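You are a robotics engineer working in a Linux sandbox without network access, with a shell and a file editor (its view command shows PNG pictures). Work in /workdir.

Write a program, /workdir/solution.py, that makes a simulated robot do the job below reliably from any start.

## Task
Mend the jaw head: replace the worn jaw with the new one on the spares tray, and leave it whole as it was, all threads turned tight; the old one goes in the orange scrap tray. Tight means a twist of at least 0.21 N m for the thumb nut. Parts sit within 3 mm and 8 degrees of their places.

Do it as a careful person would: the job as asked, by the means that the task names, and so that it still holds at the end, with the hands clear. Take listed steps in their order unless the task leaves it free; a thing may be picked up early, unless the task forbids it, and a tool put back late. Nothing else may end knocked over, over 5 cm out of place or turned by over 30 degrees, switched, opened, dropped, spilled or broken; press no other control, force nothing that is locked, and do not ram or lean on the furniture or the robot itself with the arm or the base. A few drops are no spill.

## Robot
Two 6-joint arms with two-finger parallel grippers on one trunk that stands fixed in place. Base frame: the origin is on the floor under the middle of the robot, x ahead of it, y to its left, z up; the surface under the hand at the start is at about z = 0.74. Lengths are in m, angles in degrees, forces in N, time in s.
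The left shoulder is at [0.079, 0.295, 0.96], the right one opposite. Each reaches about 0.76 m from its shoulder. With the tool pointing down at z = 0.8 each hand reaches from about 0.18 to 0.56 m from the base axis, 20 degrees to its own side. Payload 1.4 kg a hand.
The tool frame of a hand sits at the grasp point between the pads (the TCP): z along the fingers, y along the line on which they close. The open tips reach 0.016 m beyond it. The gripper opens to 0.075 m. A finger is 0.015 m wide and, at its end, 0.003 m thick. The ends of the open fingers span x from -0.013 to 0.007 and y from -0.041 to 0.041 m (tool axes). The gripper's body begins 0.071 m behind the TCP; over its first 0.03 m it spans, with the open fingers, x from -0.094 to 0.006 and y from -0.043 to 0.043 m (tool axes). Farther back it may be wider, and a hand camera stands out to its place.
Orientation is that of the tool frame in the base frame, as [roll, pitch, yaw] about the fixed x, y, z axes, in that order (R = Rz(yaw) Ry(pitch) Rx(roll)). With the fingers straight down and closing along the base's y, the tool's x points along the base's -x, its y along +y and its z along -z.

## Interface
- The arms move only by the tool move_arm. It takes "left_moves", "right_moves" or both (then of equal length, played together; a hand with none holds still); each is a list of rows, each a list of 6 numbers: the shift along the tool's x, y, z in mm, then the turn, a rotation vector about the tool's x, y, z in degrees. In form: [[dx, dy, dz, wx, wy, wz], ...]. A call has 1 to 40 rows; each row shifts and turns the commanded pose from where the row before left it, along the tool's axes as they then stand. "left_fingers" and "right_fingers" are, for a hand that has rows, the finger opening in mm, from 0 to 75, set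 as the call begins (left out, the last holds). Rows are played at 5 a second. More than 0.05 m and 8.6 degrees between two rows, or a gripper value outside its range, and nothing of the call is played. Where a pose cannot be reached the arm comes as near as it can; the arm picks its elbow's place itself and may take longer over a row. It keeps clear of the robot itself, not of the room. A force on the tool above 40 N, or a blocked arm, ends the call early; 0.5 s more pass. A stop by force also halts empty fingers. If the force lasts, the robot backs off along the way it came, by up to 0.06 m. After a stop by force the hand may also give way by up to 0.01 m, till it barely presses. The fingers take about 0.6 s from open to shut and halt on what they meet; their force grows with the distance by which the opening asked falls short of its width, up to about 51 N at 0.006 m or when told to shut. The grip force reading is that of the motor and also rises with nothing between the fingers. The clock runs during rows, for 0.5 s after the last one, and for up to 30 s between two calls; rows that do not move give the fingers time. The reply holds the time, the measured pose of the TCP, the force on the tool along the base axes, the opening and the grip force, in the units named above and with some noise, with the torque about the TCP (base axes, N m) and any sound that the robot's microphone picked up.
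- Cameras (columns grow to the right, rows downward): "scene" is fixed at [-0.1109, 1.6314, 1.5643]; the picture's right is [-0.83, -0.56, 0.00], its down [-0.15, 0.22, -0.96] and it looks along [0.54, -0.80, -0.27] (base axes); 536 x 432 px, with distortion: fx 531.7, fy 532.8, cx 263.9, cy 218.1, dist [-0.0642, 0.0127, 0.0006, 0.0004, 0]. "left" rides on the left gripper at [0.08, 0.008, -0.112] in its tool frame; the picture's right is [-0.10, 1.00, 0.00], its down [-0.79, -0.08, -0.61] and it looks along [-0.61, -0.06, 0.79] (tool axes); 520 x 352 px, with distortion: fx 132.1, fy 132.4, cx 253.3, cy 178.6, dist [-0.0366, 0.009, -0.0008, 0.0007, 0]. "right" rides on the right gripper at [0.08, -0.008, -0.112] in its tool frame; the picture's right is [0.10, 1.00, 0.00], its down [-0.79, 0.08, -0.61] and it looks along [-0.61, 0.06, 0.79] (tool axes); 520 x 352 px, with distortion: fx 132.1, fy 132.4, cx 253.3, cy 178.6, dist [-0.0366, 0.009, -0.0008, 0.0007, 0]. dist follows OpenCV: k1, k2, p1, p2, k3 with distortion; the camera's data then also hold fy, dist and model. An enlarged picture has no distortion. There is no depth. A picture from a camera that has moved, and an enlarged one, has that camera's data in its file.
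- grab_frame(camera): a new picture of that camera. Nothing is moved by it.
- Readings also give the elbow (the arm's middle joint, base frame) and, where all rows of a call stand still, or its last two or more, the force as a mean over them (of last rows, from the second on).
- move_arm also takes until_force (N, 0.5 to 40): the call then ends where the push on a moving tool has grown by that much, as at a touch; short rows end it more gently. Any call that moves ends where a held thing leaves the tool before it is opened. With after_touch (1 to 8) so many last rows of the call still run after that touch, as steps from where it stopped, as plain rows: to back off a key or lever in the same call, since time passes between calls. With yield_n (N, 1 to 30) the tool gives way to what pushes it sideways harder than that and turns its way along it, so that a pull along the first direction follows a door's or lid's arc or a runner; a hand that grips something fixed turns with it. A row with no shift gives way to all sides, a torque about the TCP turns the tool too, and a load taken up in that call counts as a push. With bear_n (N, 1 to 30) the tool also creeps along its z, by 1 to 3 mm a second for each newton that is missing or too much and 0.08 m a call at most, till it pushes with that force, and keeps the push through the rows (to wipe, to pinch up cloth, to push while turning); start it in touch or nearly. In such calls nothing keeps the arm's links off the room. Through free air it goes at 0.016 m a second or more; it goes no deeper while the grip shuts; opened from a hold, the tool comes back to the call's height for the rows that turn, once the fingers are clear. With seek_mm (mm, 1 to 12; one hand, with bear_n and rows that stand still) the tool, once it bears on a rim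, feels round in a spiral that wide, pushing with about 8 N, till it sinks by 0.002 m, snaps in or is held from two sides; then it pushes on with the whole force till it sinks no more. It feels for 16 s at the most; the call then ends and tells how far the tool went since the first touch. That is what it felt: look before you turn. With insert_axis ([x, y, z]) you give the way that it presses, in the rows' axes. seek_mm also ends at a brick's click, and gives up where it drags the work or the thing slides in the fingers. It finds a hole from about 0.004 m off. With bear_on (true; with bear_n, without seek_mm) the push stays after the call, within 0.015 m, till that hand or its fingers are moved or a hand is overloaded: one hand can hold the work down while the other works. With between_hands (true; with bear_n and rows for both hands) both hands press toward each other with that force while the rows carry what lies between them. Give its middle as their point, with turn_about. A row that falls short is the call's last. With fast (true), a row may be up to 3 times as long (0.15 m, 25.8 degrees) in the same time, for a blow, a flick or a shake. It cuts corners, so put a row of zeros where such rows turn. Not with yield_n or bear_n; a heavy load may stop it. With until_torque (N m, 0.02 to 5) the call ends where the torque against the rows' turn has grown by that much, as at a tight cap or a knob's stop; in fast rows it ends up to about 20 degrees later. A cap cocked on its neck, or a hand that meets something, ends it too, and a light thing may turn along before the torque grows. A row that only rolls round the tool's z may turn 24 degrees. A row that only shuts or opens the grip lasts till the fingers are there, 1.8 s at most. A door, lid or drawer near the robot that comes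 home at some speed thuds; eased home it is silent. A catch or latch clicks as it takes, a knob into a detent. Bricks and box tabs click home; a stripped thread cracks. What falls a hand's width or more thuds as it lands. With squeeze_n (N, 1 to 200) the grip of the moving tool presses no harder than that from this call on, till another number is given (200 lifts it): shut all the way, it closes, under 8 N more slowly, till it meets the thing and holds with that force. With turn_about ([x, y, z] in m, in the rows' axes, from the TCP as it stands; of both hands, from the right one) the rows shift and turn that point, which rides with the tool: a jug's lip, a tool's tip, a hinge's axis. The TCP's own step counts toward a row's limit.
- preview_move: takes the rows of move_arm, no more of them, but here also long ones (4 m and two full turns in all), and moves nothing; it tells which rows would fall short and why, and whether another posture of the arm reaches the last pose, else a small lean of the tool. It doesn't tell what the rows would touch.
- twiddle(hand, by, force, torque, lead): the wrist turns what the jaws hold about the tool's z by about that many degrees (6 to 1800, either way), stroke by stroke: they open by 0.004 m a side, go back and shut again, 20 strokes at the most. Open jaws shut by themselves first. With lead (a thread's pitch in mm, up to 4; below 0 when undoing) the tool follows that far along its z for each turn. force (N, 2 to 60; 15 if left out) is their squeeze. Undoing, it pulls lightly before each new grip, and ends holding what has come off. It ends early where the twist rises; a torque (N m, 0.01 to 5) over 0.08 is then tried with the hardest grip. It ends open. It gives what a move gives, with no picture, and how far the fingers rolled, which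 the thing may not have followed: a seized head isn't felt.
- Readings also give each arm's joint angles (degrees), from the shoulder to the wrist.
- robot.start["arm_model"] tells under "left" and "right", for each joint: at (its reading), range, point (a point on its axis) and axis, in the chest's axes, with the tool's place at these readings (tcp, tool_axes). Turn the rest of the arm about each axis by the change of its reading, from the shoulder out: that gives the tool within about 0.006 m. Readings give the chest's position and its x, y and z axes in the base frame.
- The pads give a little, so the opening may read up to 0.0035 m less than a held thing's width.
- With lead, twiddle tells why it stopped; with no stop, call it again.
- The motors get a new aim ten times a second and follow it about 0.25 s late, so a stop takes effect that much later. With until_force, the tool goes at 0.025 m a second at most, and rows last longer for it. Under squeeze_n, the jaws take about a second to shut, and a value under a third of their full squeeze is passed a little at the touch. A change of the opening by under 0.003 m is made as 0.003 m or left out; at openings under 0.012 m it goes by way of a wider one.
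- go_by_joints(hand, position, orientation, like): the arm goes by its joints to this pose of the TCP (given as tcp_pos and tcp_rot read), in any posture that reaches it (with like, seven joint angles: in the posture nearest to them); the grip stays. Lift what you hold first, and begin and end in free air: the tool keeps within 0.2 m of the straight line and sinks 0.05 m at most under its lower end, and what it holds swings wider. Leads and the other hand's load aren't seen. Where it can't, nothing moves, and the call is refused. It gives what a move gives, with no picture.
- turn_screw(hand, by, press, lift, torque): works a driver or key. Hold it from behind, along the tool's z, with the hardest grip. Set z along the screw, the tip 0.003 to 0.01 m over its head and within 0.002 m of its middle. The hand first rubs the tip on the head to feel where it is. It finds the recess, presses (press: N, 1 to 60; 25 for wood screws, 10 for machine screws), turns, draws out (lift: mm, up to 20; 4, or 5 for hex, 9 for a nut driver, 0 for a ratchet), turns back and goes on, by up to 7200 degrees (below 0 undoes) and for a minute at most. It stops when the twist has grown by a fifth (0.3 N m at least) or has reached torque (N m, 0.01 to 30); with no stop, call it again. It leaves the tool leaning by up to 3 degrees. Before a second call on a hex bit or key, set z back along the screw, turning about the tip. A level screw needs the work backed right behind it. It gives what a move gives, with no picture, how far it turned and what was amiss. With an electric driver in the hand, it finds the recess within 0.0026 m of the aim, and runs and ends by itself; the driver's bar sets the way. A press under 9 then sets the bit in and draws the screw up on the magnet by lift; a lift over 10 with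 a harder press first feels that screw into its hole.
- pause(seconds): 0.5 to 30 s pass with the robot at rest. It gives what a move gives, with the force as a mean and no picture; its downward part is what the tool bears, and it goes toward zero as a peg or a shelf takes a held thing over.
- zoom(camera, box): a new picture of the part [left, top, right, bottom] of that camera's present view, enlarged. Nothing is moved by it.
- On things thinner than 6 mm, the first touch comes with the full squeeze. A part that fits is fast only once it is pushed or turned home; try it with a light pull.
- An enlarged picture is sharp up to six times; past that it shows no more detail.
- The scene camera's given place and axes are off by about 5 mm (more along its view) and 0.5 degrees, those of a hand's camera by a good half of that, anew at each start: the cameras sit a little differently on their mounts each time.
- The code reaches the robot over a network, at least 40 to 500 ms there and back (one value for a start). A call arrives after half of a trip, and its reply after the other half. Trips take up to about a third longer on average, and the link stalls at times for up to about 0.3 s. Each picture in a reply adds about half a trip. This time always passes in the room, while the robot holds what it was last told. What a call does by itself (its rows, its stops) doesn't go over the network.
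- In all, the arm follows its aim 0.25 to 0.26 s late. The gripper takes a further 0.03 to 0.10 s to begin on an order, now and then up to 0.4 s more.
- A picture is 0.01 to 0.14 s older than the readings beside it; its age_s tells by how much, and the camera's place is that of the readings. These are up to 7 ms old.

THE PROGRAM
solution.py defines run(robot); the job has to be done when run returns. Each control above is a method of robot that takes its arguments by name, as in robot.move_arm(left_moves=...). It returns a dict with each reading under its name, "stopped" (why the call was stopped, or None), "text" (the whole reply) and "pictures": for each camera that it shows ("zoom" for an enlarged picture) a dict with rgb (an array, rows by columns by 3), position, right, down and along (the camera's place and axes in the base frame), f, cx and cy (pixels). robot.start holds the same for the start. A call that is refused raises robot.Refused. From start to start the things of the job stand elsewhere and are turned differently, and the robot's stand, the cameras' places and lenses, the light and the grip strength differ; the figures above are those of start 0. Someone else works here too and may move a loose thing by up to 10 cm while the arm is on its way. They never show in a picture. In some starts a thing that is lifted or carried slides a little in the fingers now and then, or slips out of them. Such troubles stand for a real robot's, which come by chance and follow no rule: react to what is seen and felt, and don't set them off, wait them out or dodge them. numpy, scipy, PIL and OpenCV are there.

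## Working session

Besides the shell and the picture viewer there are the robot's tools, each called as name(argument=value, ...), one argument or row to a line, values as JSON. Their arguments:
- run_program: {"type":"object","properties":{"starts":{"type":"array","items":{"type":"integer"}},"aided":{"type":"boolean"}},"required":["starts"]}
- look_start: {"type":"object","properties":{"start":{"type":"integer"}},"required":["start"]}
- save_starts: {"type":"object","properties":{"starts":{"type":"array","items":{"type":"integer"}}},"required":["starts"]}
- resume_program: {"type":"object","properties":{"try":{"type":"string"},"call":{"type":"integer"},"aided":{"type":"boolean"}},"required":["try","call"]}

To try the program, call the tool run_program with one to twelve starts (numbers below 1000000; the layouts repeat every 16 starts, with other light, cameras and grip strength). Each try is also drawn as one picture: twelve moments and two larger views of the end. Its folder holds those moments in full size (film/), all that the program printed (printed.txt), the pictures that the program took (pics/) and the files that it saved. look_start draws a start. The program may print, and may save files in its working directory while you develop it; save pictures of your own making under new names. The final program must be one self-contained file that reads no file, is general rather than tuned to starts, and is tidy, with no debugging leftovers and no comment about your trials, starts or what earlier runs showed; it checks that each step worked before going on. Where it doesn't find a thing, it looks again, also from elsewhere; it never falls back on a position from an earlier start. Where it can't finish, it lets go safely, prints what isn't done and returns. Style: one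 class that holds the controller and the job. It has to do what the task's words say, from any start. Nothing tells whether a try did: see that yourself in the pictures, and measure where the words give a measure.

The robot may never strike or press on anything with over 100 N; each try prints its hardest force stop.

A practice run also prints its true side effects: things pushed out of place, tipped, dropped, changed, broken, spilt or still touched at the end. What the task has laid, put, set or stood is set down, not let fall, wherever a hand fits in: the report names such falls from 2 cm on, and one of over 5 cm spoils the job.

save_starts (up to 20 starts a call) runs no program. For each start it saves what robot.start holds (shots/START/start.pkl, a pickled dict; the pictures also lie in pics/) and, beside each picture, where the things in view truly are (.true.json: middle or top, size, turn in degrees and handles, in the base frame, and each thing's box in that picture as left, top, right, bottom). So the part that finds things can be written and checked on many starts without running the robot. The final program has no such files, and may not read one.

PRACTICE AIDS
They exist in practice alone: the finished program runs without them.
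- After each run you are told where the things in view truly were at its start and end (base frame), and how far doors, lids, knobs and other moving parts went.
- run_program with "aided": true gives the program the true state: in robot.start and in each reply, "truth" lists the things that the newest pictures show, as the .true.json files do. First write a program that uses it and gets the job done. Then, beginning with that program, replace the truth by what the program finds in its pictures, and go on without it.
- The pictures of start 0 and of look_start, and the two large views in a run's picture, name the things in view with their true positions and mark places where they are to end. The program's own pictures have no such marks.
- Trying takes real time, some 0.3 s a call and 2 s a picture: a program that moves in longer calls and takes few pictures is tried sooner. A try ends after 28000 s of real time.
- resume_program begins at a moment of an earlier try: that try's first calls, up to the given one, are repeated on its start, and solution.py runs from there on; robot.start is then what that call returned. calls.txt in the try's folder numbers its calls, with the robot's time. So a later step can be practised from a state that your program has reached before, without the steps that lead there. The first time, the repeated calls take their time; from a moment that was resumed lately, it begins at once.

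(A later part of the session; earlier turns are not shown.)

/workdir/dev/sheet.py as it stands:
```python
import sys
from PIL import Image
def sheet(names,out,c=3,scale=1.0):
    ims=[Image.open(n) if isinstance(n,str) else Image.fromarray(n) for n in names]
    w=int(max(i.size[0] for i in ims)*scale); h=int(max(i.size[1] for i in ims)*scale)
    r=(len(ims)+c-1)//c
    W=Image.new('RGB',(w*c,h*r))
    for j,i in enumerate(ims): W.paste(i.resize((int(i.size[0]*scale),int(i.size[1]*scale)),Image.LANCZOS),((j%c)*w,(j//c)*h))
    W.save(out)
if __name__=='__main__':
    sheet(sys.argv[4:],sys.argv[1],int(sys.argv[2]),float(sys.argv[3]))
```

```bash
cd /workdir; cat dev/job.py | sed -n 900,1276p
```

```text
            arm, pose, last = self.pick_for(part, goals, ways)
            if last:
                return arm, pose
            self.set_down(arm, pose)
        raise RuntimeError(f'the {part.name} could not be brought within reach')

    def homing(self, part):
        """The goal of a part on the head, and the ways of holding it for that."""
        if part.kind != 'nut':
            return [part.seat], self.ways(part, [self.worker])
        out, tilt, half = self.stroke_plan(part)
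        return [raised(part.seat, THREAD_LENGTH) @ frame(yaw=out + half)], [(self.worker, pointing(part.pad, 0, tilt))]

    def line_up(self, arm, pose):
        """Holds the part at the pose, by looking at it and at the head in turn."""
        part = arm.held
        for attempt in range(12):
            self.move(arm, pose @ inv(arm.grip), settle=True, speed=8)
            fix = arm.fix
            if self.look_at_head(arm) is None or not self.measure(arm, part):
                continue
            if attempt:
                arm.sag = arm.sag - 0.5 * (arm.fix - fix)
            off = difference(part.pose, pose)
            self.log('line up', off)
            allowed = 0.6 + 0.2 * attempt
            if np.linalg.norm(off[:2]) < allowed and abs(off[2]) < 3 and np.abs(off[3:]).max() < allowed:
                return
        raise RuntimeError(f'the {part.name} cannot be lined up')

    def presses(self, arm, pose, height):
        """Lines the held part up over the pose and shakes it down, again and again, each time aimed differently."""
        self.travel(arm, raised(pose, height + 12) @ inv(arm.grip), settle=True)
        self.look_at_head(arm)
        self.measure(arm, arm.held)
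        for ahead, aside in AIM_SHIFTS:
            goal = frame(apply(frame(yaw=bearing(pose @ inv(arm.grip))), [ahead, aside, 0])) @ pose
            self.line_up(arm, raised(goal, height))
            path = self.line(arm, [raised(goal, -10) @ inv(arm.grip)], speed=1.0)
            self.play(arm, [q + WIGGLE * 0.6 * (-1) ** k for k, q in enumerate(path + [path[-1]] * 4)] + [path[-1]] * 2)
            self.state(arm, 'pressed')
            yield

    def sits(self, arm, part, give=None):
        """Whether a look shows the part in its seat."""
        if self.look_at_head(arm) is None or not self.measure(arm, part, give):
            return False
        off = difference(part.pose, part.seat)
        self.log('sits', off)
        return np.linalg.norm(off[:2]) < 2.2 and off[2] < 2.4 and np.linalg.norm(off[3:]) < 3.5

    def put_in(self, part):
        """Puts a loose part into its seat on the head."""
        arm, _ = self.fetch(part, *self.homing(part))
        if not any(self.sits(arm, part) for _ in self.presses(arm, part.seat, part.entry + 4)):
            raise RuntimeError(f'the {part.name} does not go into its seat')
        arm.load = 0.0
        self.release(arm)
        if not self.sits(arm, part, (3, 3, 3, 3, 3, 3)):
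            raise RuntimeError(f'the {part.name} does not stay in its seat')
        part.seated, part.pose = True, part.seat

    def lies_on_head(self, part):
        if part.lost:
            self.find(part)
        points = points_of(part, part.pose)
        return points[:, 2].min() > 8 and box_distance(points * [1, 1, 0], np.eye(4), HEAD_BOX).min() == 0

    def take_off(self, part):
        """Lifts a part off the head and lays it on the table."""
        if not self.lies_on_head(part):
            return
        if part.kind == 'nut' and part.seated:
            arm, aside = self.unscrew(part), True
        else:
            arm, pose, aside = self.pick_for(part, *self.homing(part))
        self.set_down(arm, self.spot_aside(arm, part) if aside else pose)

    # ------------------------------------------------------------ the thumb nuts

    def stroke_plan(self, nut):
        """The middle yaw, the tilt and half the swing of the widest strokes that the arm has room for."""
        arm = self.worker
        out = self.azimuth(arm, nut.seat[:3, 3])

        def room(tilt, half):
            poses = [nut.seat @ pointing([0, 0, z], out + a, tilt) for a in (-half, 0, half) for z in (5, 55)]
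            return min(self.solve(arm, T)[1] for T in poses)

        return out, *next((s for s in STROKES if room(*s) > 13), max(STROKES, key=lambda s: room(*s)))

    def arc(self, nut, start, end, rise=0.0):
        """Tool poses round the nut on its stud; a full stroke goes between -1 and 1, anticlockwise upward."""
        out, tilt, half = nut.strokes
        point = [*nut.seat[:2, 3], nut.pose[2, 3] + 11.5 + rise]
        count = int(abs(end - start) * half / 7) + 1
        return [pointing(point, out + half * s, tilt) for s in np.linspace(start, end, count)]

    def reach_for(self, nut, at):
        """Brings the open fingers over the nut on its stud."""
        arm = self.worker
        self.call_up(arm)
        nut.strokes = self.stroke_plan(nut)
        self.log('strokes', nut.strokes)
        self.travel(arm, *self.arc(nut, at, at, 28), settle=True, fingers=NUT_OPENING)
        self.look_at_head(arm)

    def grip_nut(self, nut, start, end, look, squeeze):
        """Swings the open fingers round the nut and shuts them on it; a look measures how high it stands."""
        arm = self.worker
        self.move(arm, *self.arc(nut, start, end), settle=look)
        for _ in range(4):
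            lag = self.lag(arm)
            if not look and (abs(lag[2]) > 2.5 or np.linalg.norm(lag[:2]) > 3):
                self.state(arm, 'LAG')
                self.move(arm, *self.arc(nut, end, end), settle=True)
                look = True
            if look:
                nut.pose = frame([*nut.seat[:2, 3], nut.pose[2, 3]], bearing(self.tool(arm)))
                self.look_at_head(arm)
                if not self.measure(arm, nut, (.3, 1.5, 4, .01, .01, .01)):
                    raise self.lose(nut, 'is not seen on its stud')
                self.move(arm, *self.arc(nut, end, end))
            if abs(self.lag(arm)[2]) < 3.5 and self.close_on(arm, nut, squeeze):
                return
            self.move(arm, *self.arc(nut, end, end), settle=True)
            look = True
        raise RuntimeError(f'the fingers do not get hold of the {nut.name}')

    def free_nut(self, nut, height):
        """Opens the fingers and leaves the nut on its thread at this height."""
        self.let_go(self.worker)
        nut.pose = frame([*nut.seat[:2, 3], max(height, nut.seat[2, 3])])
        self.set_fingers(self.worker, NUT_OPENING, 2)

    def comes_away(self, nut, at):
        """Pulls at the held nut; if the thread holds it, the pull is eased again."""
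        arm = self.worker
        self.move(arm, *self.arc(nut, at, at, 32), speed=8)
        self.state(arm, 'pulled')
        if self.place_of(nut)[2, 3] > nut.pose[2, 3] + 13:
            return True
        self.move(arm, *self.arc(nut, at, at), speed=8)
        return False

    def unscrew(self, nut):
        """Turns the nut off its stud under a light pull, and ends holding it."""
        arm = self.worker
        self.reach_for(nut, -1)
        for stroke in range(60):
            self.grip_nut(nut, 1 if stroke else -1, -1, stroke % 4 == 0, HARD_GRIP)
            height = nut.pose[2, 3]
            self.move(arm, *self.arc(nut, -1, 1, 15), speed=8)
            self.state(arm, 'turned')
            if self.place_of(nut)[2, 3] > height + 4 or height > nut.seat[2, 3] + 6:
                if self.comes_away(nut, 1):
                    arm.load, nut.seated = nut.weight, False
                    return arm
            else:
                self.move(arm, *self.arc(nut, 1, 1))
            self.free_nut(nut, height + PITCH * nut.strokes[2] / 180)
        raise RuntimeError(f'the {nut.name} does not come off')

    def start_thread(self, nut):
        """Sets the nut on its stud and turns it under a light push until the thread holds it."""
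        arm, rest = self.fetch(nut, *self.homing(nut))
        _, _, half = nut.strokes = self.stroke_plan(nut)
        for _ in self.presses(arm, rest, 8.5):
            if self.look_at_head(arm) is None or not self.measure(arm, nut) or nut.pose[2, 3] > rest[2, 3] + 2.5:
                continue
            angles = np.linspace(0, 2 * half, int(half / 3.5) + 1)
            self.move(arm, *[raised(rest @ frame(yaw=-a), -8) @ inv(arm.grip) for a in angles])
            self.state(arm, 'first turn')
            nut.pose = rest
            if not self.comes_away(nut, -1):
                nut.seated = True
                self.free_nut(nut, rest[2, 3])
                return
        raise RuntimeError(f'the {nut.name} does not catch the thread')

    def runs_free(self, nut, look):
        """One full stroke down the thread, unless the nut is all but down; tells whether it ran without resisting."""
        self.grip_nut(nut, -1, 1, look, LIGHT_GRIP)
        height = nut.pose[2, 3]
        free = height > nut.seat[2, 3] + 0.5 and self.move(self.worker, *self.arc(nut, 1, -1), until_torque=0.15)
        self.state(self.worker, 'turned')
        self.free_nut(nut, height - free * PITCH * nut.strokes[2] / 180)
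        return free

    def tighten(self, nut):
        """Turns the nut on in small steps with a hard grip; gives the greatest twist beyond the wrist's friction."""
        arm, half = self.worker, nut.strokes[2]
        steps = np.arange(0.6, -1, -3 / half)
        self.move(arm, *self.arc(nut, 1, 1))
        idle = []
        for s in steps[:5]:
            self.move(arm, *self.arc(nut, s, s) * 3)
            idle.append(self.torque(arm))
        self.grip_nut(nut, steps[4], steps[0], True, HARD_GRIP)
        height, twists = nut.pose[2, 3], []
        for s in steps[1:]:
            self.move(arm, *self.arc(nut, s, s) * 3)
            twists.append(self.torque(arm) - np.mean(idle))
            if len(twists) > 1 and np.mean(twists[-2:]) > TWIST_AIMED:
                break
        self.log('tighten', nut.name, 'height', height, 'idle', np.array(idle), 'twists', np.array(twists))
        self.free_nut(nut, height)
        return np.convolve(twists, [0.5, 0.5], 'valid').max()

    def screw_on(self, nut):
        """Turns the nut down and tight; one that sticks or spins high up on the stud is taken off again."""
        if nut.lost:
            self.find(nut)
        if nut.seated:
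            self.reach_for(nut, -1)
        else:
            self.start_thread(nut)
        heights, tight = [], False
        while not tight and (len(heights) < 12 or heights[-1] < heights[-12] - 0.8):
            twisted = 0.0 if self.runs_free(nut, len(heights) % 4 == 0) else self.tighten(nut)
            tight = twisted > TIGHT + 0.06
            heights.append(nut.pose[2, 3])
        if heights[-1] > nut.seat[2, 3] + 2:
            self.unscrew(nut)
            raise RuntimeError(f'the {nut.name} does not run down its thread')
        self.move(self.worker, raised(self.aim(self.worker), 28), speed=8)
        if not tight:
            raise RuntimeError(f'the {nut.name} does not come tight')
        print(f'The {nut.name} is tight at {twisted:.2f} N m.')

    # ------------------------------------------------------------ the job

    def scrap_places(self):
        """Poses for a jaw on the scrap tray's floor, the middle first."""
        middle = self.scrap.pose[:3, 3]
        out = self.azimuth(min(self.arms, key=lambda arm: self.span(arm, middle)), middle)
        shifts = sorted(lattice(1, 1) * [28, 18, 0], key=np.linalg.norm)
        return [frame(apply(self.scrap.pose, d + [0, 0, TRAY_FLOOR]), out + a + b)
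                for d in shifts for a in (0, 25, -25) for b in (0, 180)]

    def into_scrap_tray(self, arm, pose):
        """Sets the held jaw down in the tray, after a look from above that the tray is still there."""
        self.travel(arm, raised(pose, 75) @ inv(arm.grip))
        pic, camera = self.wide(arm), self.camera(arm)
        middle, rim = self.scrap.pose[:2, 3], self.scrap.box[1, 2]
        orange, seen, grid = plan_view(pic, camera, colours(pic)['reddish'], middle, 90, 4, rim)
        seen &= box_distance(grid, self.scrap.pose, self.scrap.box * [0.85, 0.8, 2]) == 0
        seen[seen] = ~hidden(apply(inv(camera), grid[seen]), np.zeros(3), self.blockers(arm), -2)
        self.log('tray share', orange[seen].mean(), seen.sum())
        self.show('tray', pic, inv(camera) @ self.scrap.pose, self.scrap.shape, [])
        if seen.sum() < 100 or orange[seen].mean() < 0.85:
            raise RuntimeError('the scrap tray is not where it was')
        self.set_down(arm, pose)

    def lift_out_worn(self):
        """Takes the worn jaw out: into the scrap tray if one carry reaches that, and else onto the table."""
        if self.lies_on_head(self.worn):
            arm, pose, last = self.pick_for(self.worn, self.scrap_places(), self.ways(self.worn, self.arms))
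            (self.into_scrap_tray if last else self.set_down)(arm, pose)

    def check_jaws(self):
        """Looks whether each jaw sits in its pocket, and puts in again one that does not."""
        arm = self.worker
        self.call_up(arm)
        unchecked = [jaw for jaw in (*self.jaws, self.new) if jaw is not self.worn]
        for stand in self.stands_over_jaws():
            if any(jaw.seated for jaw in unchecked):
                self.travel(arm, stand, settle=True, fingers=75)
                unchecked = [jaw for jaw in unchecked if not (jaw.seated and self.sits(arm, jaw, (3, 3, 3, 3, 3, 3)))]
                for jaw in (*self.jaws, self.new):
                    jaw.pose = jaw.seat if jaw.seated else jaw.pose
        for jaw in unchecked:
            self.lose(jaw, 'is out of its pocket')
            self.put_in(jaw)

    def put_ring_back(self):
        """Lays the ring over the jaws once they are seen to sit; a ring that lies askew on them comes off first."""
        self.take_off(self.ring)
        self.check_jaws()
        self.put_in(self.ring)

    def scrap_worn(self):
        """Makes sure that the worn jaw has been set down in the scrap tray."""
        worn, tray = self.worn, self.scrap
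        for _ in range(3):
            self.find_tray(tray)
            if worn.lost:
                self.find(worn)
            in_tray = box_distance(apply(worn.pose, worn.middle), tray.pose, tray.box * [0.85, 0.8, 1]) == 0
            if in_tray and not worn.dropped:
                return
            self.into_scrap_tray(*self.fetch(worn, self.scrap_places(), self.ways(worn, self.arms)))
        raise RuntimeError('the worn jaw is not in the scrap tray')

    def regroup(self):
        """Brings the working hand into the clear, empty."""
        arm = self.active
        if arm is None:
            return
        if arm.held is not None and arm.held.seated:
            self.free_nut(arm.held, arm.held.pose[2, 3])
        if arm.held is None and arm.shut:
            self.set_fingers(arm, min(75, self.gap(arm) + 14))
        goal = self.aloft(self.tool(arm))
        if not self.clear_of_body(self.tool(arm)):
            goal = frame(self.head[0, :3] * 50) @ goal
        self.move(arm, goal, speed=8, settle=True)
        if arm.held is not None:
            self.set_down(arm, self.spot_aside(arm, arm.held))

    def unhand(self):
        """Lowers what a hand still holds until it touches, and lets go of it."""
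        for arm in self.arms:
            if arm.held is not None:
                depth = points_of(arm.held, self.place_of(arm.held))[:, 2].min() + 15
                self.move(arm, raised(self.aim(arm), -depth), speed=5, until_force=6)
                self.release(arm)

    def steps(self):
        return [('find the head and the trays', self.survey),
                ('find the new jaw', self.find_new_jaw),
                *[(f'take the {nut.name} off', partial(self.take_off, nut)) for nut in self.nuts],
                ('take the funnel bridge off', partial(self.take_off, self.bridge)),
                ('take the cam ring off', partial(self.take_off, self.ring)),
                ('tell which jaw is worn', self.tell_worn_jaw),
                ('take the worn jaw out', self.lift_out_worn),
                ('put the new jaw in', partial(self.put_in, self.new)),
                ('put the cam ring back', self.put_ring_back),
                ('put the funnel bridge back', partial(self.put_in, self.bridge)),
                *[(f'screw the {nut.name} on', partial(self.screw_on, nut)) for nut in self.nuts],
                (f'check that the {self.nuts[0].name} is still tight', partial(self.screw_on, self.nuts[0])),
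                ('put the worn jaw in the scrap tray', self.scrap_worn),
                ('draw the hands clear', lambda: self.park(self.active))]

    def carry_out(self, name, step, tries=8):
        """Tries a step several times, each time from a clear hand; tells whether it worked."""
        for attempt in range(tries):
            try:
                if attempt:
                    self.regroup()
                step()
                return True
            except Exception as trouble:
                self.traced(trouble)
                self.log('TROUBLE', trouble)
                print(f'Trying to {name}: {trouble}.')
        return False

    def run(self):
        """Does the steps in their order; at one that cannot be done it lets go and tells what is left."""
        steps = self.steps()
        for k, (name, step) in enumerate(steps):
            self.log('STEP', k, name)
            if not self.carry_out(name, step):
                self.carry_out('clear the hand', self.regroup, 2)
                self.carry_out('let go', self.unhand, 1)
                print('Not done: ' + '; '.join(name for name, _ in steps[k:]) + '.')
                return
        print('The jaw head is mended.')

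    def log(self, *a):
        pass

    def show(self, *a):
        pass

    def state(self, *a):
        pass

    def noted(self, *a):
        pass

    def traced(self, *a):
        pass

    def checkpoint(self, *a):
        pass
```

```bash
cd /workdir; awk '$1+0>=630 && $1+0<=800' runs/025_start56/log.txt | cut -c1-220 | head -120; cat dev/parts.py
```

```text
 636.2 turned tool [ -1.36  68.32 105.03] lag [ -0.54  -0.28 -11.15  -0.63   0.35  -0.12] F [-0.7, 0.5, -4.5] T [-0.06, -0.15, 0.0] gap 29.0 50.2
 637.6 pulled tool [ -1.72  68.43 105.9 ] lag [ -0.91  -0.17 -27.28  -0.33   1.51   0.22] F [0.2, 0.3, -9.5] T [-0.08, -0.19, -0.01] gap 29.0 50.3
 652.5 turned tool [ -1.32  68.33 112.11] lag [-0.5  -0.27 -4.57 -0.5   0.38 -0.18] F [-0.3, -0.2, -0.4] T [-0.01, -0.06, 0.01] gap 29.4 50.3
 653.8 pulled tool [ -2.25  69.46 126.68] lag [-1.43  0.86 -7.01 -0.43  0.9  -0.15] F [0.7, 0.0, -1.4] T [0.02, -0.02, 0.0] gap 29.4 49.7
 656.5 NOTE tool [-14.43 178.29 129.64] lag [ 1.59  0.25  2.68  0.08 -0.4   0.06] F [-0.6, 0.0, -0.9] T [0.05, 0.03, -0.03] gap 0.0 34.9 heard: thud stopped in row 10 (left hand): the held thing left the tool; the comman
 656.5 CHECKPOINT 3t1 call 277 real 721
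 656.5 TROUBLE the left thumb nut slipped out of the fingers
 669.4    pic d049_scan
 669.4 rough 0.93 [-25.89  42.06  37.42 -32.4   85.12  32.71]
 669.4 rough 0.77 [-56.56  75.12  92.38  90.11  53.2  -89.85]
 669.4 rough 0.58 [ -67.27   71.58   89.64 -179.58   -0.      0.34]
 669.4 rough 0.55 [-90.03 307.76  12.51   0.63  88.76  -0.63]
 669.4    pic d050_search_left_thumb_nut
 669.4 found left thumb nut [] level [(0.53, 58), (0.33, 91), (0.68, 81)]
 669.4    pic d051_found_left_thumb_nut
 669.4 found left thumb nut [] level [(0.42, 72), (0.32, 110), (0.48, 86)]
 669.4    pic d052_found_left_thumb_nut
 669.4 found left thumb nut [] level [(0.39, 72), (0.41, 110), (0.51, 88)]
 669.4    pic d053_found_left_thumb_nut
 669.4 found left thumb nut [(0.89, 71, array([-94., 315.,   4.]), 0)] level [(0.89, 71), (0.35, 110), (0.44, 80)]
 669.4    pic d054_found_left_thumb_nut
 687.8 confirm [(0.9, 72)] [-94.74 316.8   -4.9   -0.18  -0.27   0.01]
 687.8    pic d055_confirm_left_thumb_nut
 687.8 CHECKPOINT 4 call 288 real 751
 687.8 STEP 4 take the funnel bridge off
 687.8 plan funnel bridge left -0.0 20.0 [ 0.  0. 65.  0.  0.  0.] True
 695.6 head left 0.91 602 [ 0.91 -0.43  0.19  0.2  -0.23  0.12]
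 695.6    pic d056_head
 700.8 head left 0.89 569 [ 0.15  0.28 -0.12  0.01 -0.02  0.07]
 700.8    pic d057_head
 700.8 round tool [-3.14  0.04 94.23] lag [-0.32  0.17  0.22  0.05  0.14 -0.05] F [-0.4, 0.3, -0.5] T [-0.01, 0.06, 0.0] gap 57.4 0.1
 706.7 lifted tool [ -1.53  -0.06 119.65] lag [ 1.53  0.21 -5.15  0.17  0.15  0.04] F [0.0, -0.8, -2.3] T [-0.04, 0.02, -0.01] gap 40.3 50.2
 715.1 measure funnel bridge 0.97 207 [-0.27 -0.18  0.33  0.03  0.15 -0.02] at [-15.84 180.85  22.79   0.12   0.1  -89.83]
 715.1    pic d058_funnel_bridge
 719.4 down tool [-12.7  183.26  28.88] lag [ 2.17  0.61  8.28  0.24 -0.38  0.26] F [-0.3, 0.2, 1.7] T [-0.11, 0.37, -0.02] gap 40.3 50.4
 727.1 measure funnel bridge 0.95 226 [ 0.28 -0.75 -0.82 -0.1   0.5   0.11] at [-13.45 180.11  -0.85   0.31   0.47 -89.7 ]
 727.1    pic d059_funnel_bridge
 727.1 CHECKPOINT 5 call 302 real 779
 727.1 STEP 5 take the cam ring off
 727.1 plan cam ring left -80.0 20.0 [ 0.  0. 56.  0.  0.  0.] True
 733.8 head left 0.92 549 [-0.63 -0.46 -0.67 -0.14  0.25 -0.02]
 733.8    pic d060_head
 739.0 head left 0.94 497 [ 0.39  0.17  0.14 -0.01 -0.11  0.03]
 739.0    pic d061_head
 739.0 round tool [-79.03   2.94  85.51] lag [ 0.38  0.38 -0.74  0.03 -0.06  0.03] F [-0.3, 0.1, -0.2] T [-0.01, 0.02, 0.01] gap 32.2 0.1
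 743.9 lifted tool [-80.11   3.26  98.08] lag [-0.6   0.96 -4.44  0.26  0.58  0.15] F [-0.7, 0.3, -2.8] T [0.07, 0.16, -0.04] gap 14.0 50.0
 754.2 measure cam ring 0.94 271 [ 0.19 -0.93 -0.18 -0.11  0.11 -0.13] at [-199.97  115.06   25.01   -0.27   -0.06  120.08]
 754.2    pic d062_cam_ring
 757.9 down tool [-161.92   44.46   28.35] lag [ 1.94 -0.47  6.8  -0.21 -0.34 -0.13] F [-1.0, -0.2, 5.3] T [0.12, 0.06, 0.02] gap 14.0 50.1
 765.6 measure cam ring 0.93 286 [ 0.53  0.11  1.09 -0.09 -0.2   0.14] at [-199.02  115.34   -0.29    0.15   -0.21  120.14]
 765.6    pic d063_cam_ring
 765.6 CHECKPOINT 6 call 317 real 810
 765.6 STEP 6 tell which jaw is worn
 772.7 head left 0.93 676 [-0.37 -0.55  0.58  0.11 -0.29 -0.17]
 772.7    pic d064_head
 772.7 darkness [-0.16  0.16  0.65 -0.28]
 778.9 head left 0.93 679 [ 0.71  2.07  0.46  0.04 -0.05  0.25]
 778.9    pic d065_head
 778.9 darkness [ 0.01 -0.01  0.82 -0.03]
 778.9 CHECKPOINT 7 call 321 real 818
 778.9 STEP 7 take the worn jaw out
 778.9 plan worn jaw right 180.0 36.0 [ 112.8  -304.39    4.     -0.     -0.   -168.28] True
 792.7 head right 0.89 550 [ 1.1   1.56  1.45  0.1  -0.37 -0.19]
 792.7    pic d066_head
 797.8 head right 0.87 396 [-0.75  1.55  0.59  0.01  0.03  0.16]
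 797.8    pic d067_head
from vis import *

# ---------------------------------------------------------------- the parts (mm, each standing on z = 0)

STUDS = (-70.0, 70.0)
POCKETS = (45.0, 135.0, -135.0, -45.0)
PITCH, THREAD_LENGTH = 1.25, 7.5
HEAD_BOX = np.array([[-88.0, -114, 0], [78, 114, 95]])
TRAY_FLOOR = 4.0
LOWEST_TILT, HIGHEST_TILT = -39, 45     # of the fingers that set a part down on the table


def hull(points):
    """Half spaces (normal, offset) of the convex hull of the points."""
    faces = np.unique(ConvexHull(points).equations.round(5), axis=0)
    return np.c_[faces[:, :3], -faces[:, 3]]


def octagon(x, y, corner):
    half = np.array([[corner - x, -y], [x - corner, -y], [x, corner - y], [x, y - corner]], float)
    return np.vstack([half, -half])


def jaw_seat(angle):
    return frame([0, 0, 20], angle) @ frame([30, 0, 0])


def base_shape():
    """What stays on the table: the bolted plate with its posts, studs and pockets."""
    plate = rect(-58, 78, -92, 92)
    edges = [loop(plate, 16.1, step=5), loop(plate, 4.3, step=5), circle(66.5, 0, 5.3, 64.4, 8)]
    rods = [(66.5, 0, 5.5, 20, 64)]
    for y in STUDS:
        side = np.sign(y)
        edges += [circle(0, y, 9, 20, 16), circle(0, y, 9, 65, 20), circle(0, y, 3.1, 85.3, 10),
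                  circle(0, side * 104, 4.7, 7.8, 10), loop(rect(-12, 12, *sorted([side * 92, side * 114])), 4, 4)]
        rods += [(0, y, 9, 20, 65), (0, y, 3.9, 65, 83.5)]
    walls = [prism(rect(*r), 0, 6.5) for r in ((-10, 18, 10.6, 14.6), (-10, 18, -14.6, -10.6), (17.6, 21.6, -15, 15))]
    return shape(edges, rods, [prism(plate, 0, 17)] + [s for a in POCKETS for s in moved_solids(walls, jaw_seat(a))])


def nut_shape():
    edges = [circle(0, 0, 15, 4.5, 32), circle(0, 0, 15, 13.7, 32), circle(0, 0, 4.1, 14, 12),
             circle(0, 0, 9, 0, 28), circle(0, 0, 4.6, 0, 12)]
    return shape(edges, [(0, 0, 15, 4.3, 14), (0, 0, 9, 0, 4.3)])


def bridge_shape():
    plate = rect(-21.2, 21.2, -86, 86)
    edges = [loop(plate, 0.6, step=4), loop(plate, 7.9, step=4), circle(0, 0, 19.8, 29.8, 36), circle(0, 0, 20, 8, 36)]
    return shape(edges + [circle(0, y, 4.2, 8, 12) for y in STUDS], [(0, 0, 20, 8, 30)], [prism(plate, 0, 8)])


def ring_shape():
    tab, slot = rect(-88, -53, -7, 7), np.c_[octagon(9.1, 4.35, 2.7), np.zeros(8)]
    edges = [circle(0, 0, 53.7, 0, 80), circle(0, 0, 53.7, 8, 80), circle(0, 0, 16.3, 8, 24), circle(-79, 0, 6, 32, 14)]
    edges += [loop(apply(frame(yaw=a) @ frame([-24.1, 24.1, 0], 4.8), slot)[:, :2], 8) for a in (0, 90, 180, 270)]
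    for z in (0, 8):
        edges += [segment([*a, z], [*b, z]) for a, b in zip(tab[[2, 3, 0]], tab[[3, 0, 1]])]
    return shape(edges, [(0, 0, 53.7, 0, 8), (-79, 0, 7, 8, 30)], [prism(tab, 0, 8)])


def jaw_shape():
    body = np.array([[-17, -5.4], [-11.1, -10], [17, -10], [17, 10], [-11.1, 10], [-17, 5.4]], float)
    edges = [loop(body, 0), loop(body, 36), uprights(body, 0, 36, 10),
             circle(4, 0, 4, 36, 12), circle(4, 0, 4, 41.7, 12)]
    return shape(edges, [(4, 0, 4, 36, 41.7)], [prism(body, 0, 36)])


def finger_shape(gap):
    """The outlines of both fingers in the tool's frame, as the hand's camera sees them."""
    far = [(-10.7, 0, 8), (-17.9, 0.07, 0), (-31.4, 1.0, -15), (-49.2, 2.16, -35)]
    outer = [(6.57, 2.59, 15), (6.55, 3.96, 8), (6.47, 5.39, 0),
             (6.75, 7.54, -12.84), (6.74, 16.84, -35), (6.98, 24.9, -55)]
    tip = [(5.6, 0.5, 16), (5.6, 2, 16)]
    lines = [(np.array(line) + [0, gap / 2, 0]) * [1, side, 1] for line in (far, outer, tip) for side in (1, -1)]
    return shape([segment(a, b, 6) for line in lines for a, b in zip(line, line[1:])])


@lru_cache(maxsize=None)
def gripper_solids(gap):
    """What the gripper hides, a little enlarged, in the tool's frame."""
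    tip = [(8, -1, 17), (8, 4, 17), (-3, -1, 17), (-3, 4, 17), (8, -1, -14), (8, 9, -14), (-31, -1, -14), (-31, 5, -14)]
    root = [(8, -1, -12), (8, 9, -12), (-29, -1, -12), (-29, 5, -12),
            (8, 0, -71), (8, 33, -71), (-75, 1, -71), (-75, 25, -71)]
    fingers = [hull((np.array(p) + [0, gap / 2, 0]) * [1, side, 1]) for p in (tip, root) for side in (1, -1)]
    return fingers + [prism(rect(-94, 9, -65, 65), -220, -62)]


BASE = base_shape()

# colour: the mask that it shows in; period: the turn after which it looks the same; step: the search's step in turn;
# falls: the turns after which it can lie flat when it has fallen over; steepest: how far it may lean against a thing;
# pad: where the fingers take it; yaws: from which sides they put it in; holds: other grips (pad, roll, yaws);
# widths: along its axes; weight (N) and its middle; entry: how far it slides down to its seat.
KINDS = dict(
    nut=dict(shape=nut_shape(), colour='brass', period=20, step=20,
             falls=((180, 0, 0), (0, 90, 0)), steepest=180,
             pad=(0, 0, 9), yaws=(0,), holds=(),
             widths=(30, 30, 14), weight=0.7, middle=(0, 0, 8), entry=12.3),
    bridge=dict(shape=bridge_shape(), colour=None, period=180, step=6,
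                falls=((0, 90, 0),), steepest=100,
                pad=(0, 0, 19), yaws=(0, 180),
                holds=(((0, 0, 21), 0, (30, -30, 150, -150, 60, -60, 120, -120)),),
                widths=(40, 40, 30), weight=2.4, middle=(0, 0, 9), entry=20.3),
    ring=dict(shape=ring_shape(), colour=None, period=360, step=6,
              falls=(), steepest=80,
              pad=(-79, 0, 21), yaws=(-80, 80),
              holds=(((-79, 0, 21), 0, (-55, 55, -110, 110, -25, 25, -145, 145, 0, 180)),),
              widths=(14, 14, 32), weight=1.9, middle=(-12, 0, 5), entry=7.0),
    jaw=dict(shape=jaw_shape(), colour='brass', period=360, step=15,
             falls=((90, 0, 0), (-90, 0, 0), (0, 90, 0), (0, -90, 0)), steepest=180,
             pad=(1, 0, 23), yaws=(180, 0),
             holds=(((1, 0, 23), 0, (90, -90)), ((1, 0, 9), 0, (0, 180, 90, -90)), ((1, 0, 31), 0, (0, 180, 90, -90)),
                    ((-8, 0, 18), 0, (0, 180)), ((12, 0, 18), 0, (0, 180)), ((4, 0, 21.5), 90, (0, 180))),
             widths=(34, 20, 43), weight=1.9, middle=(0, 0, 18), entry=8.0))


def points_of(thing, pose):
    return apply(pose, thing.shape['edges'][:, :3])


def resting(part, T):
    """The part turned as T is, with its middle over the origin and its lowest point on the table."""
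    R = frame(R=T[:3, :3])
    return frame([*-apply(R, part.middle)[:2], -points_of(part, R)[:, 2].min()]) @ R


def lies(part):
    """For each face that the part can rest on, its poses over the origin."""
    poses = [resting(part, turn(fall)) for fall in ((0, 0, 0), *part.falls)]
    return [[frame(yaw=a) @ T for a in range(0, part.period if abs(T[2, 2]) > 0.5 else 360, part.step)] for T in poses]


def attitudes(part):
    """Poses, with the part's middle at the origin, that cover all the ways in which it may lean."""
    return [turn(v) @ frame(yaw=a) @ frame(-np.array(part.middle))
            for v in lattice(part.steepest, 20) for a in range(0, part.period, 20)]


def lookalikes(part, pose):
    """The pose turned end for end and by quarters, which changes the part's outline little."""
    return [pose @ tipped(np.eye(4), part.middle, [0, a, 0]) @ tipped(np.eye(4), part.middle, [0, 0, b])
            for a in (0, 90, 180, 270) for b in (0, 180)]


def alike(part, A, B):
    """Whether two poses of the part are all but the same."""
    swing = inv(A) @ B
    near = np.linalg.norm(apply(A, part.middle) - apply(B, part.middle)) < 6
    return near and lean(swing) < 12 and abs(wrap(heading(swing), part.period)) < 12


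def width_in(part, grasp):
    """The part's width between the fingers in this grasp."""
    return part.widths[np.abs(grasp[:3, 1]).argmax()]


def laid(part, grasp):
    """How the part comes down on the table in this grasp: as nearly upright as the hand can tilt."""
    roll = turn([-90 * (abs(grasp[2, 1]) > 0.7), 0, 0])
    tilt = tilt_of(roll @ grasp)
    left_over = min((0, 90, -90, 180, -180), key=lambda a: not LOWEST_TILT - 9 < tilt - a < HIGHEST_TILT + 9)
    swing = tilt - np.clip(tilt - left_over, LOWEST_TILT, HIGHEST_TILT)
    return resting(part, turn(frame(yaw=bearing(roll @ grasp))[:3, 1] * swing) @ roll)
```

```bash
cd /workdir; ls runs/025_start56/d05[0-5]*; python3 dev/sheet.py /tmp/s.png 3 1.0 runs/025_start56/d050*.jpg runs/025_start56/d054*.jpg runs/025_start56/d055*.jpg; grep -n "left thumb nut" runs/025_start56/log.txt | awk -F: '{print $2}' | awk '$1>690' | cut -c1-200 | head -30; grep "left thumb nut" runs/026_start56/log.txt | cut -c1-200 | head -60
```

```text
runs/025_start56/d050_search_left_thumb_nut.jpg
runs/025_start56/d050_search_left_thumb_nut.pkl
runs/025_start56/d051_found_left_thumb_nut.jpg
runs/025_start56/d051_found_left_thumb_nut.pkl
runs/025_start56/d052_found_left_thumb_nut.jpg
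runs/025_start56/d052_found_left_thumb_nut.pkl
runs/025_start56/d053_found_left_thumb_nut.jpg
runs/025_start56/d053_found_left_thumb_nut.pkl
runs/025_start56/d054_found_left_thumb_nut.jpg
runs/025_start56/d054_found_left_thumb_nut.pkl
runs/025_start56/d055_confirm_left_thumb_nut.jpg
runs/025_start56/d055_confirm_left_thumb_nut.pkl
1757.0 STEP 12 screw the left thumb nut on
1757.0 plan left thumb nut left -40.0 15.0 [ 0.   70.   80.5   0.    0.   59.79] True
1765.1 measure left thumb nut 0.81 72 [ 0.36  1.48  0.21 -0.02  0.01 -0.  ] at [-95.85 317.86  -4.7   -0.33  -0.15  60.01]
1770.6 measure left thumb nut 0.85 72 [-1.09 -0.58 -0.22  0.07 -0.15 -0.08] at [-95.89 316.63  -4.91  -0.18  -0.25  59.93]
1775.3 measure left thumb nut 0.83 72 [ 0.66  0.83  0.05  0.14 -0.03 -0.13] at [-96.27 317.61  -4.87  -0.04  -0.2   59.8 ]
1780.0 measure left thumb nut 0.82 72 [ 0.26  0.35 -0.04 -0.02 -0.08 -0.07] at [-96.45 318.02  -4.91  -0.01  -0.28  59.73]
1784.7 measure left thumb nut 0.85 72 [-0.78 -0.76 -0.2   0.05  0.01 -0.04] at [-96.18 316.96  -5.11   0.02  -0.25  59.69]
1799.9 measure left thumb nut 0.92 48 [ 0.7   1.3  -0.57  0.43  0.2  -0.  ] at [ 3.45 69.53 99.41 -0.38  0.77 59.73]
1805.0 measure left thumb nut 0.9 48 [ 0.1  -0.03 -0.1  -0.05 -0.03 -0.  ] at [ 1.65 70.66 87.11 -0.07  0.3  59.69]
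1809.9 measure left thumb nut 0.88 48 [-0.08  0.02  0.05  0.03  0.06 -0.  ] at [ 1.22 70.41 86.62 -0.01  0.28 59.94]
1814.7 measure left thumb nut 0.92 48 [-0.01 -0.02  0.01 -0.02  0.02 -0.  ] at [-0.44 69.85 88.23 -0.1   0.25 59.63]
1820.7 measure left thumb nut 0.9 48 [-0.01 -0.02  0.01  0.01 -0.04 -0.  ] at [ 2.16 70.25 80.67 -0.35 -0.68 59.87]
1835.2 measure left thumb nut 0.88 48 [-0.05  0.02  0.02  0.04  0.01 -0.  ] at [ 0.   67.16 89.04 -0.22  0.1  59.77]
1840.1 measure left thumb nut 0.92 48 [ 0.07 -0.01 -0.05 -0.03 -0.   -0.  ] at [-1.95 68.73 86.63  0.1   0.37 59.7 ]
1844.9 measure left thumb nut 0.9 48 [-0.07  0.01  0.05 -0.02  0.02 -0.  ] at [ 0.37 66.85 91.76 -0.27 -0.16 59.65]
1849.9 measure left thumb nut 0.9 48 [ 0.02  0.01 -0.02  0.05 -0.02 -0.  ] at [-0.55 66.86 90.02 -0.23 -0.06 59.82]
1854.8 measure left thumb nut 0.92 48 [ 0.09 -0.02 -0.06 -0.02 -0.07 -0.  ] at [-1.64 68.64 86.65  0.15  0.22 59.81]
1860.5 measure left thumb nut 0.92 48 [-0.05  0.01  0.09 -0.04 -0.09 -0.  ] at [ 1.31 68.06 80.58 -0.93 -0.89 59.41]
1875.2 measure left thumb nut 0.9 48 [ 0.11  0.   -0.09  0.01 -0.03 -0.  ] at [ 1.18 70.08 90.49  0.16 -0.31 59.79]
1880.1 measure left thumb nut 0.92 48 [-0.08 -0.01  0.06 -0.    0.02 -0.  ] at [-0.5  70.72 88.48 -0.02  0.12 59.64]
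1885.0 measure left thumb nut 0.92 48 [-0.04  0.    0.03 -0.01  0.02 -0.  ] at [ 0.81 69.84 89.46 -0.16 -0.12 59.85]
1891.0 measure left thumb nut 0.92 49 [-0.11  0.    0.1  -0.05 -0.01 -0.  ] at [ 1.48 69.25 80.59 -0.51 -0.56 59.8 ]
1905.5 measure left thumb nut 0.92 48 [ 0.1   0.01 -0.09  0.07 -0.04 -0.  ] at [ 1.79 71.58 87.83  0.09  0.11 59.76]
1910.3 measure left thumb nut 0.92 48 [ 0.02 -0.01 -0.   -0.01 -0.03 -0.  ] at [-0.25 69.52 87.89 -0.14  0.16 59.58]
1915.2 measure left thumb nut 0.92 48 [ 0.04 -0.01 -0.04  0.01 -0.03 -0.  ] at [ 0.76 71.74 91.32  0.03 -0.02 59.8 ]
1921.3 measure left thumb nut 0.92 48 [-0.01  0.01  0.02  0.   -0.04 -0.  ] at [ 2.93 71.35 80.54 -0.65 -0.68 59.43]
1935.9 measure left thumb nut 0.92 48 [-0.05  0.02  0.02  0.04  0.06 -0.  ] at [-2.19 69.76 86.8  -0.02  0.24 59.97]
1941.6 measure left thumb nut 0.92 48 [ 0.1  -0.02 -0.06 -0.08 -0.11  0.  ] at [-0.05 69.42 80.53 -0.36 -0.77 59.66]
1956.1 measure left thumb nut 0.92 48 [-0.11 -0.01  0.08  0.03  0.08 -0.  ] at [ 1.61 67.02 89.18 -0.16  0.01 59.75]
1961.0 measure left thumb nut 0.92 48 [ 0.04  0.02 -0.04 -0.    0.02 -0.  ] at [ 0.38 68.46 90.2   0.2   0.11 59.84]
1966.9 measure left thumb nut 0.9 49 [-0.1  -0.02  0.09 -0.09 -0.09 -0.  ] at [ 2.03 68.34 80.71 -0.3  -0.92 59.88]
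1981.4 measure left thumb nut 0.92 48 [ 0.04  0.01 -0.04  0.08  0.02 -0.  ] at [-1.92 66.23 87.38 -0.25  0.34 59.77]
1986.3 measure left thumb nut 0.9 48 [ 0.06  0.01 -0.04  0.02 -0.04 -0.  ] at [-1.44 66.43 88.61 -0.08 -0.03 59.59]
1992.2 measure left thumb nut 0.9 48 [ 0.05 -0.01 -0.02 -0.07 -0.12 -0.  ] at [-0.4  67.29 80.42  0.01 -1.14 59.91]
1998.7 TROUBLE the left thumb nut does not catch the thread
2010.8 measure left thumb nut 0.92 48 [ 0.02  0.02 -0.1   0.03 -0.08 -0.  ] at [-17.3  180.1   22.83  -0.04  -0.13 -71.73]
2023.4 measure left thumb nut 0.85 71 [-1.19  0.38  0.12 -0.01 -0.03 -0.05] at [-15.68 180.78  -4.53  -0.03  -0.02 -71.69]
2023.4 plan left thumb nut left 70.0 20.0 [ 0.   70.   80.5   0.    0.   47.79] True
2031.2 measure left thumb nut 0.88 72 [ 0.52  0.26  0.34  0.1  -0.1   0.06] at [-15.27 180.36  -4.19  -0.01  -0.17 -71.63]
2036.7 measure left thumb nut 0.81 72 [-1.2  -0.17 -0.09  0.28 -0.23 -0.01] at [-15.81 181.45  -4.28   0.09  -0.55 -71.63]
2041.5 measure left thumb nut 0.82 72 [ 0.86 -0.1   0.03  0.11  0.01  0.01] at [-15.63 180.6   -4.25   0.19  -0.61 -71.63]
2046.2 measure left thumb nut 0.79 71 [ 0.02 -0.15 -0.08 -0.08 -0.06 -8.09] at [-15.76 180.53  -4.33   0.13  -0.61 -79.71]
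2051.3 measure left thumb nut 0.85 72 [-0.92  0.12 -0.28 -0.03 -0.06 -0.03] at [-15.81 181.46  -4.61   0.06  -0.64 -79.74]
2062.2 TROUBLE the left thumb nut slipped out of the fingers
2074.9 found left thumb nut [(0.95, 110, array([-22., 181.,   5.]), 179), (0.86, 72, array([-23., 181.,   5.]), 0)] level [(0.86, 72), (0.95, 110), (0.62, 106)]
2083.0 plan left thumb nut left 180.0 -135.0 [-135.    217.96   16.28   73.68  -73.68   66.34] False
2090.2 measure left thumb nut 0.87 105 [-0.    0.69 -0.53 -0.31 -0.58 -0.01] at [ -20.62  181.65   12.67 -179.91   -0.06   -1.61]
2095.8 measure left thumb nut 0.83 98 [-1.04 -0.45  0.23  0.2  -0.33  0.01] at [ -21.66  182.1    12.42 -179.71   -0.05   -1.1 ]
2112.1 measure left thumb nut 0.78 82 [ 1.59 -0.59  0.02  0.05  2.44 -0.  ] at [-133.91  217.89   44.24   71.79  -71.82   67.58]
2131.7 found left thumb nut [(0.94, 96, array([-137.,  213.,   19.]), 90)] level [(0.42, 72), (0.5, 110), (0.94, 96)]
2139.6 plan left thumb nut left -0.0 51.0 [-135.29  210.79    0.93    3.67    5.23  -69.93] False
2149.7 measure left thumb nut 0.81 80 [-4.06 -0.86  0.27 -0.17 -0.67 -0.  ] at [-135.32  220.14   18.8    66.66   70.46  -67.13]
2155.1 measure left thumb nut 0.85 84 [ 1.74 -0.14  0.35  0.35 -0.28 -0.  ] at [-135.43  219.78   17.05   66.72   70.08  -67.52]
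2170.2 measure left thumb nut 0.8 66 [ 1.14 -0.42 -0.75 -0.25  3.53  0.  ] at [-134.06  210.01   26.23    5.76    8.29  -69.72]
2189.2 found left thumb nut [(0.99, 72, array([-133.,  209.,    4.]), 0)] level [(0.99, 72), (0.55, 110), (0.46, 82)]
2197.1 plan left thumb nut left 90.0 20.0 [ 0.   70.   80.5   0.    0.   47.79] True
2203.5 measure left thumb nut 0.9 71 [-0.21 -1.82  2.48  0.01  0.03 -8.01] at [-134.04  209.34   -0.99   -0.53   -0.73  -87.99]
2209.1 measure left thumb nut 0.89 71 [-0.12 -0.99  0.34  0.13  0.22 -0.01] at [-135.03  209.43   -0.65   -0.25   -0.66  -88.  ]
2223.4 measure left thumb nut 0.86 49 [ 0.96 -0.3  -1.12  0.01  1.65  0.  ] at [-0.16 71.92 97.58 -0.8   1.96 47.88]
2228.5 measure left thumb nut 0.9 49 [ 0.16 -0.01 -0.13  0.01 -0.04 -0.  ] at [-0.45 67.82 90.63 -0.01 -0.09 47.74]
```

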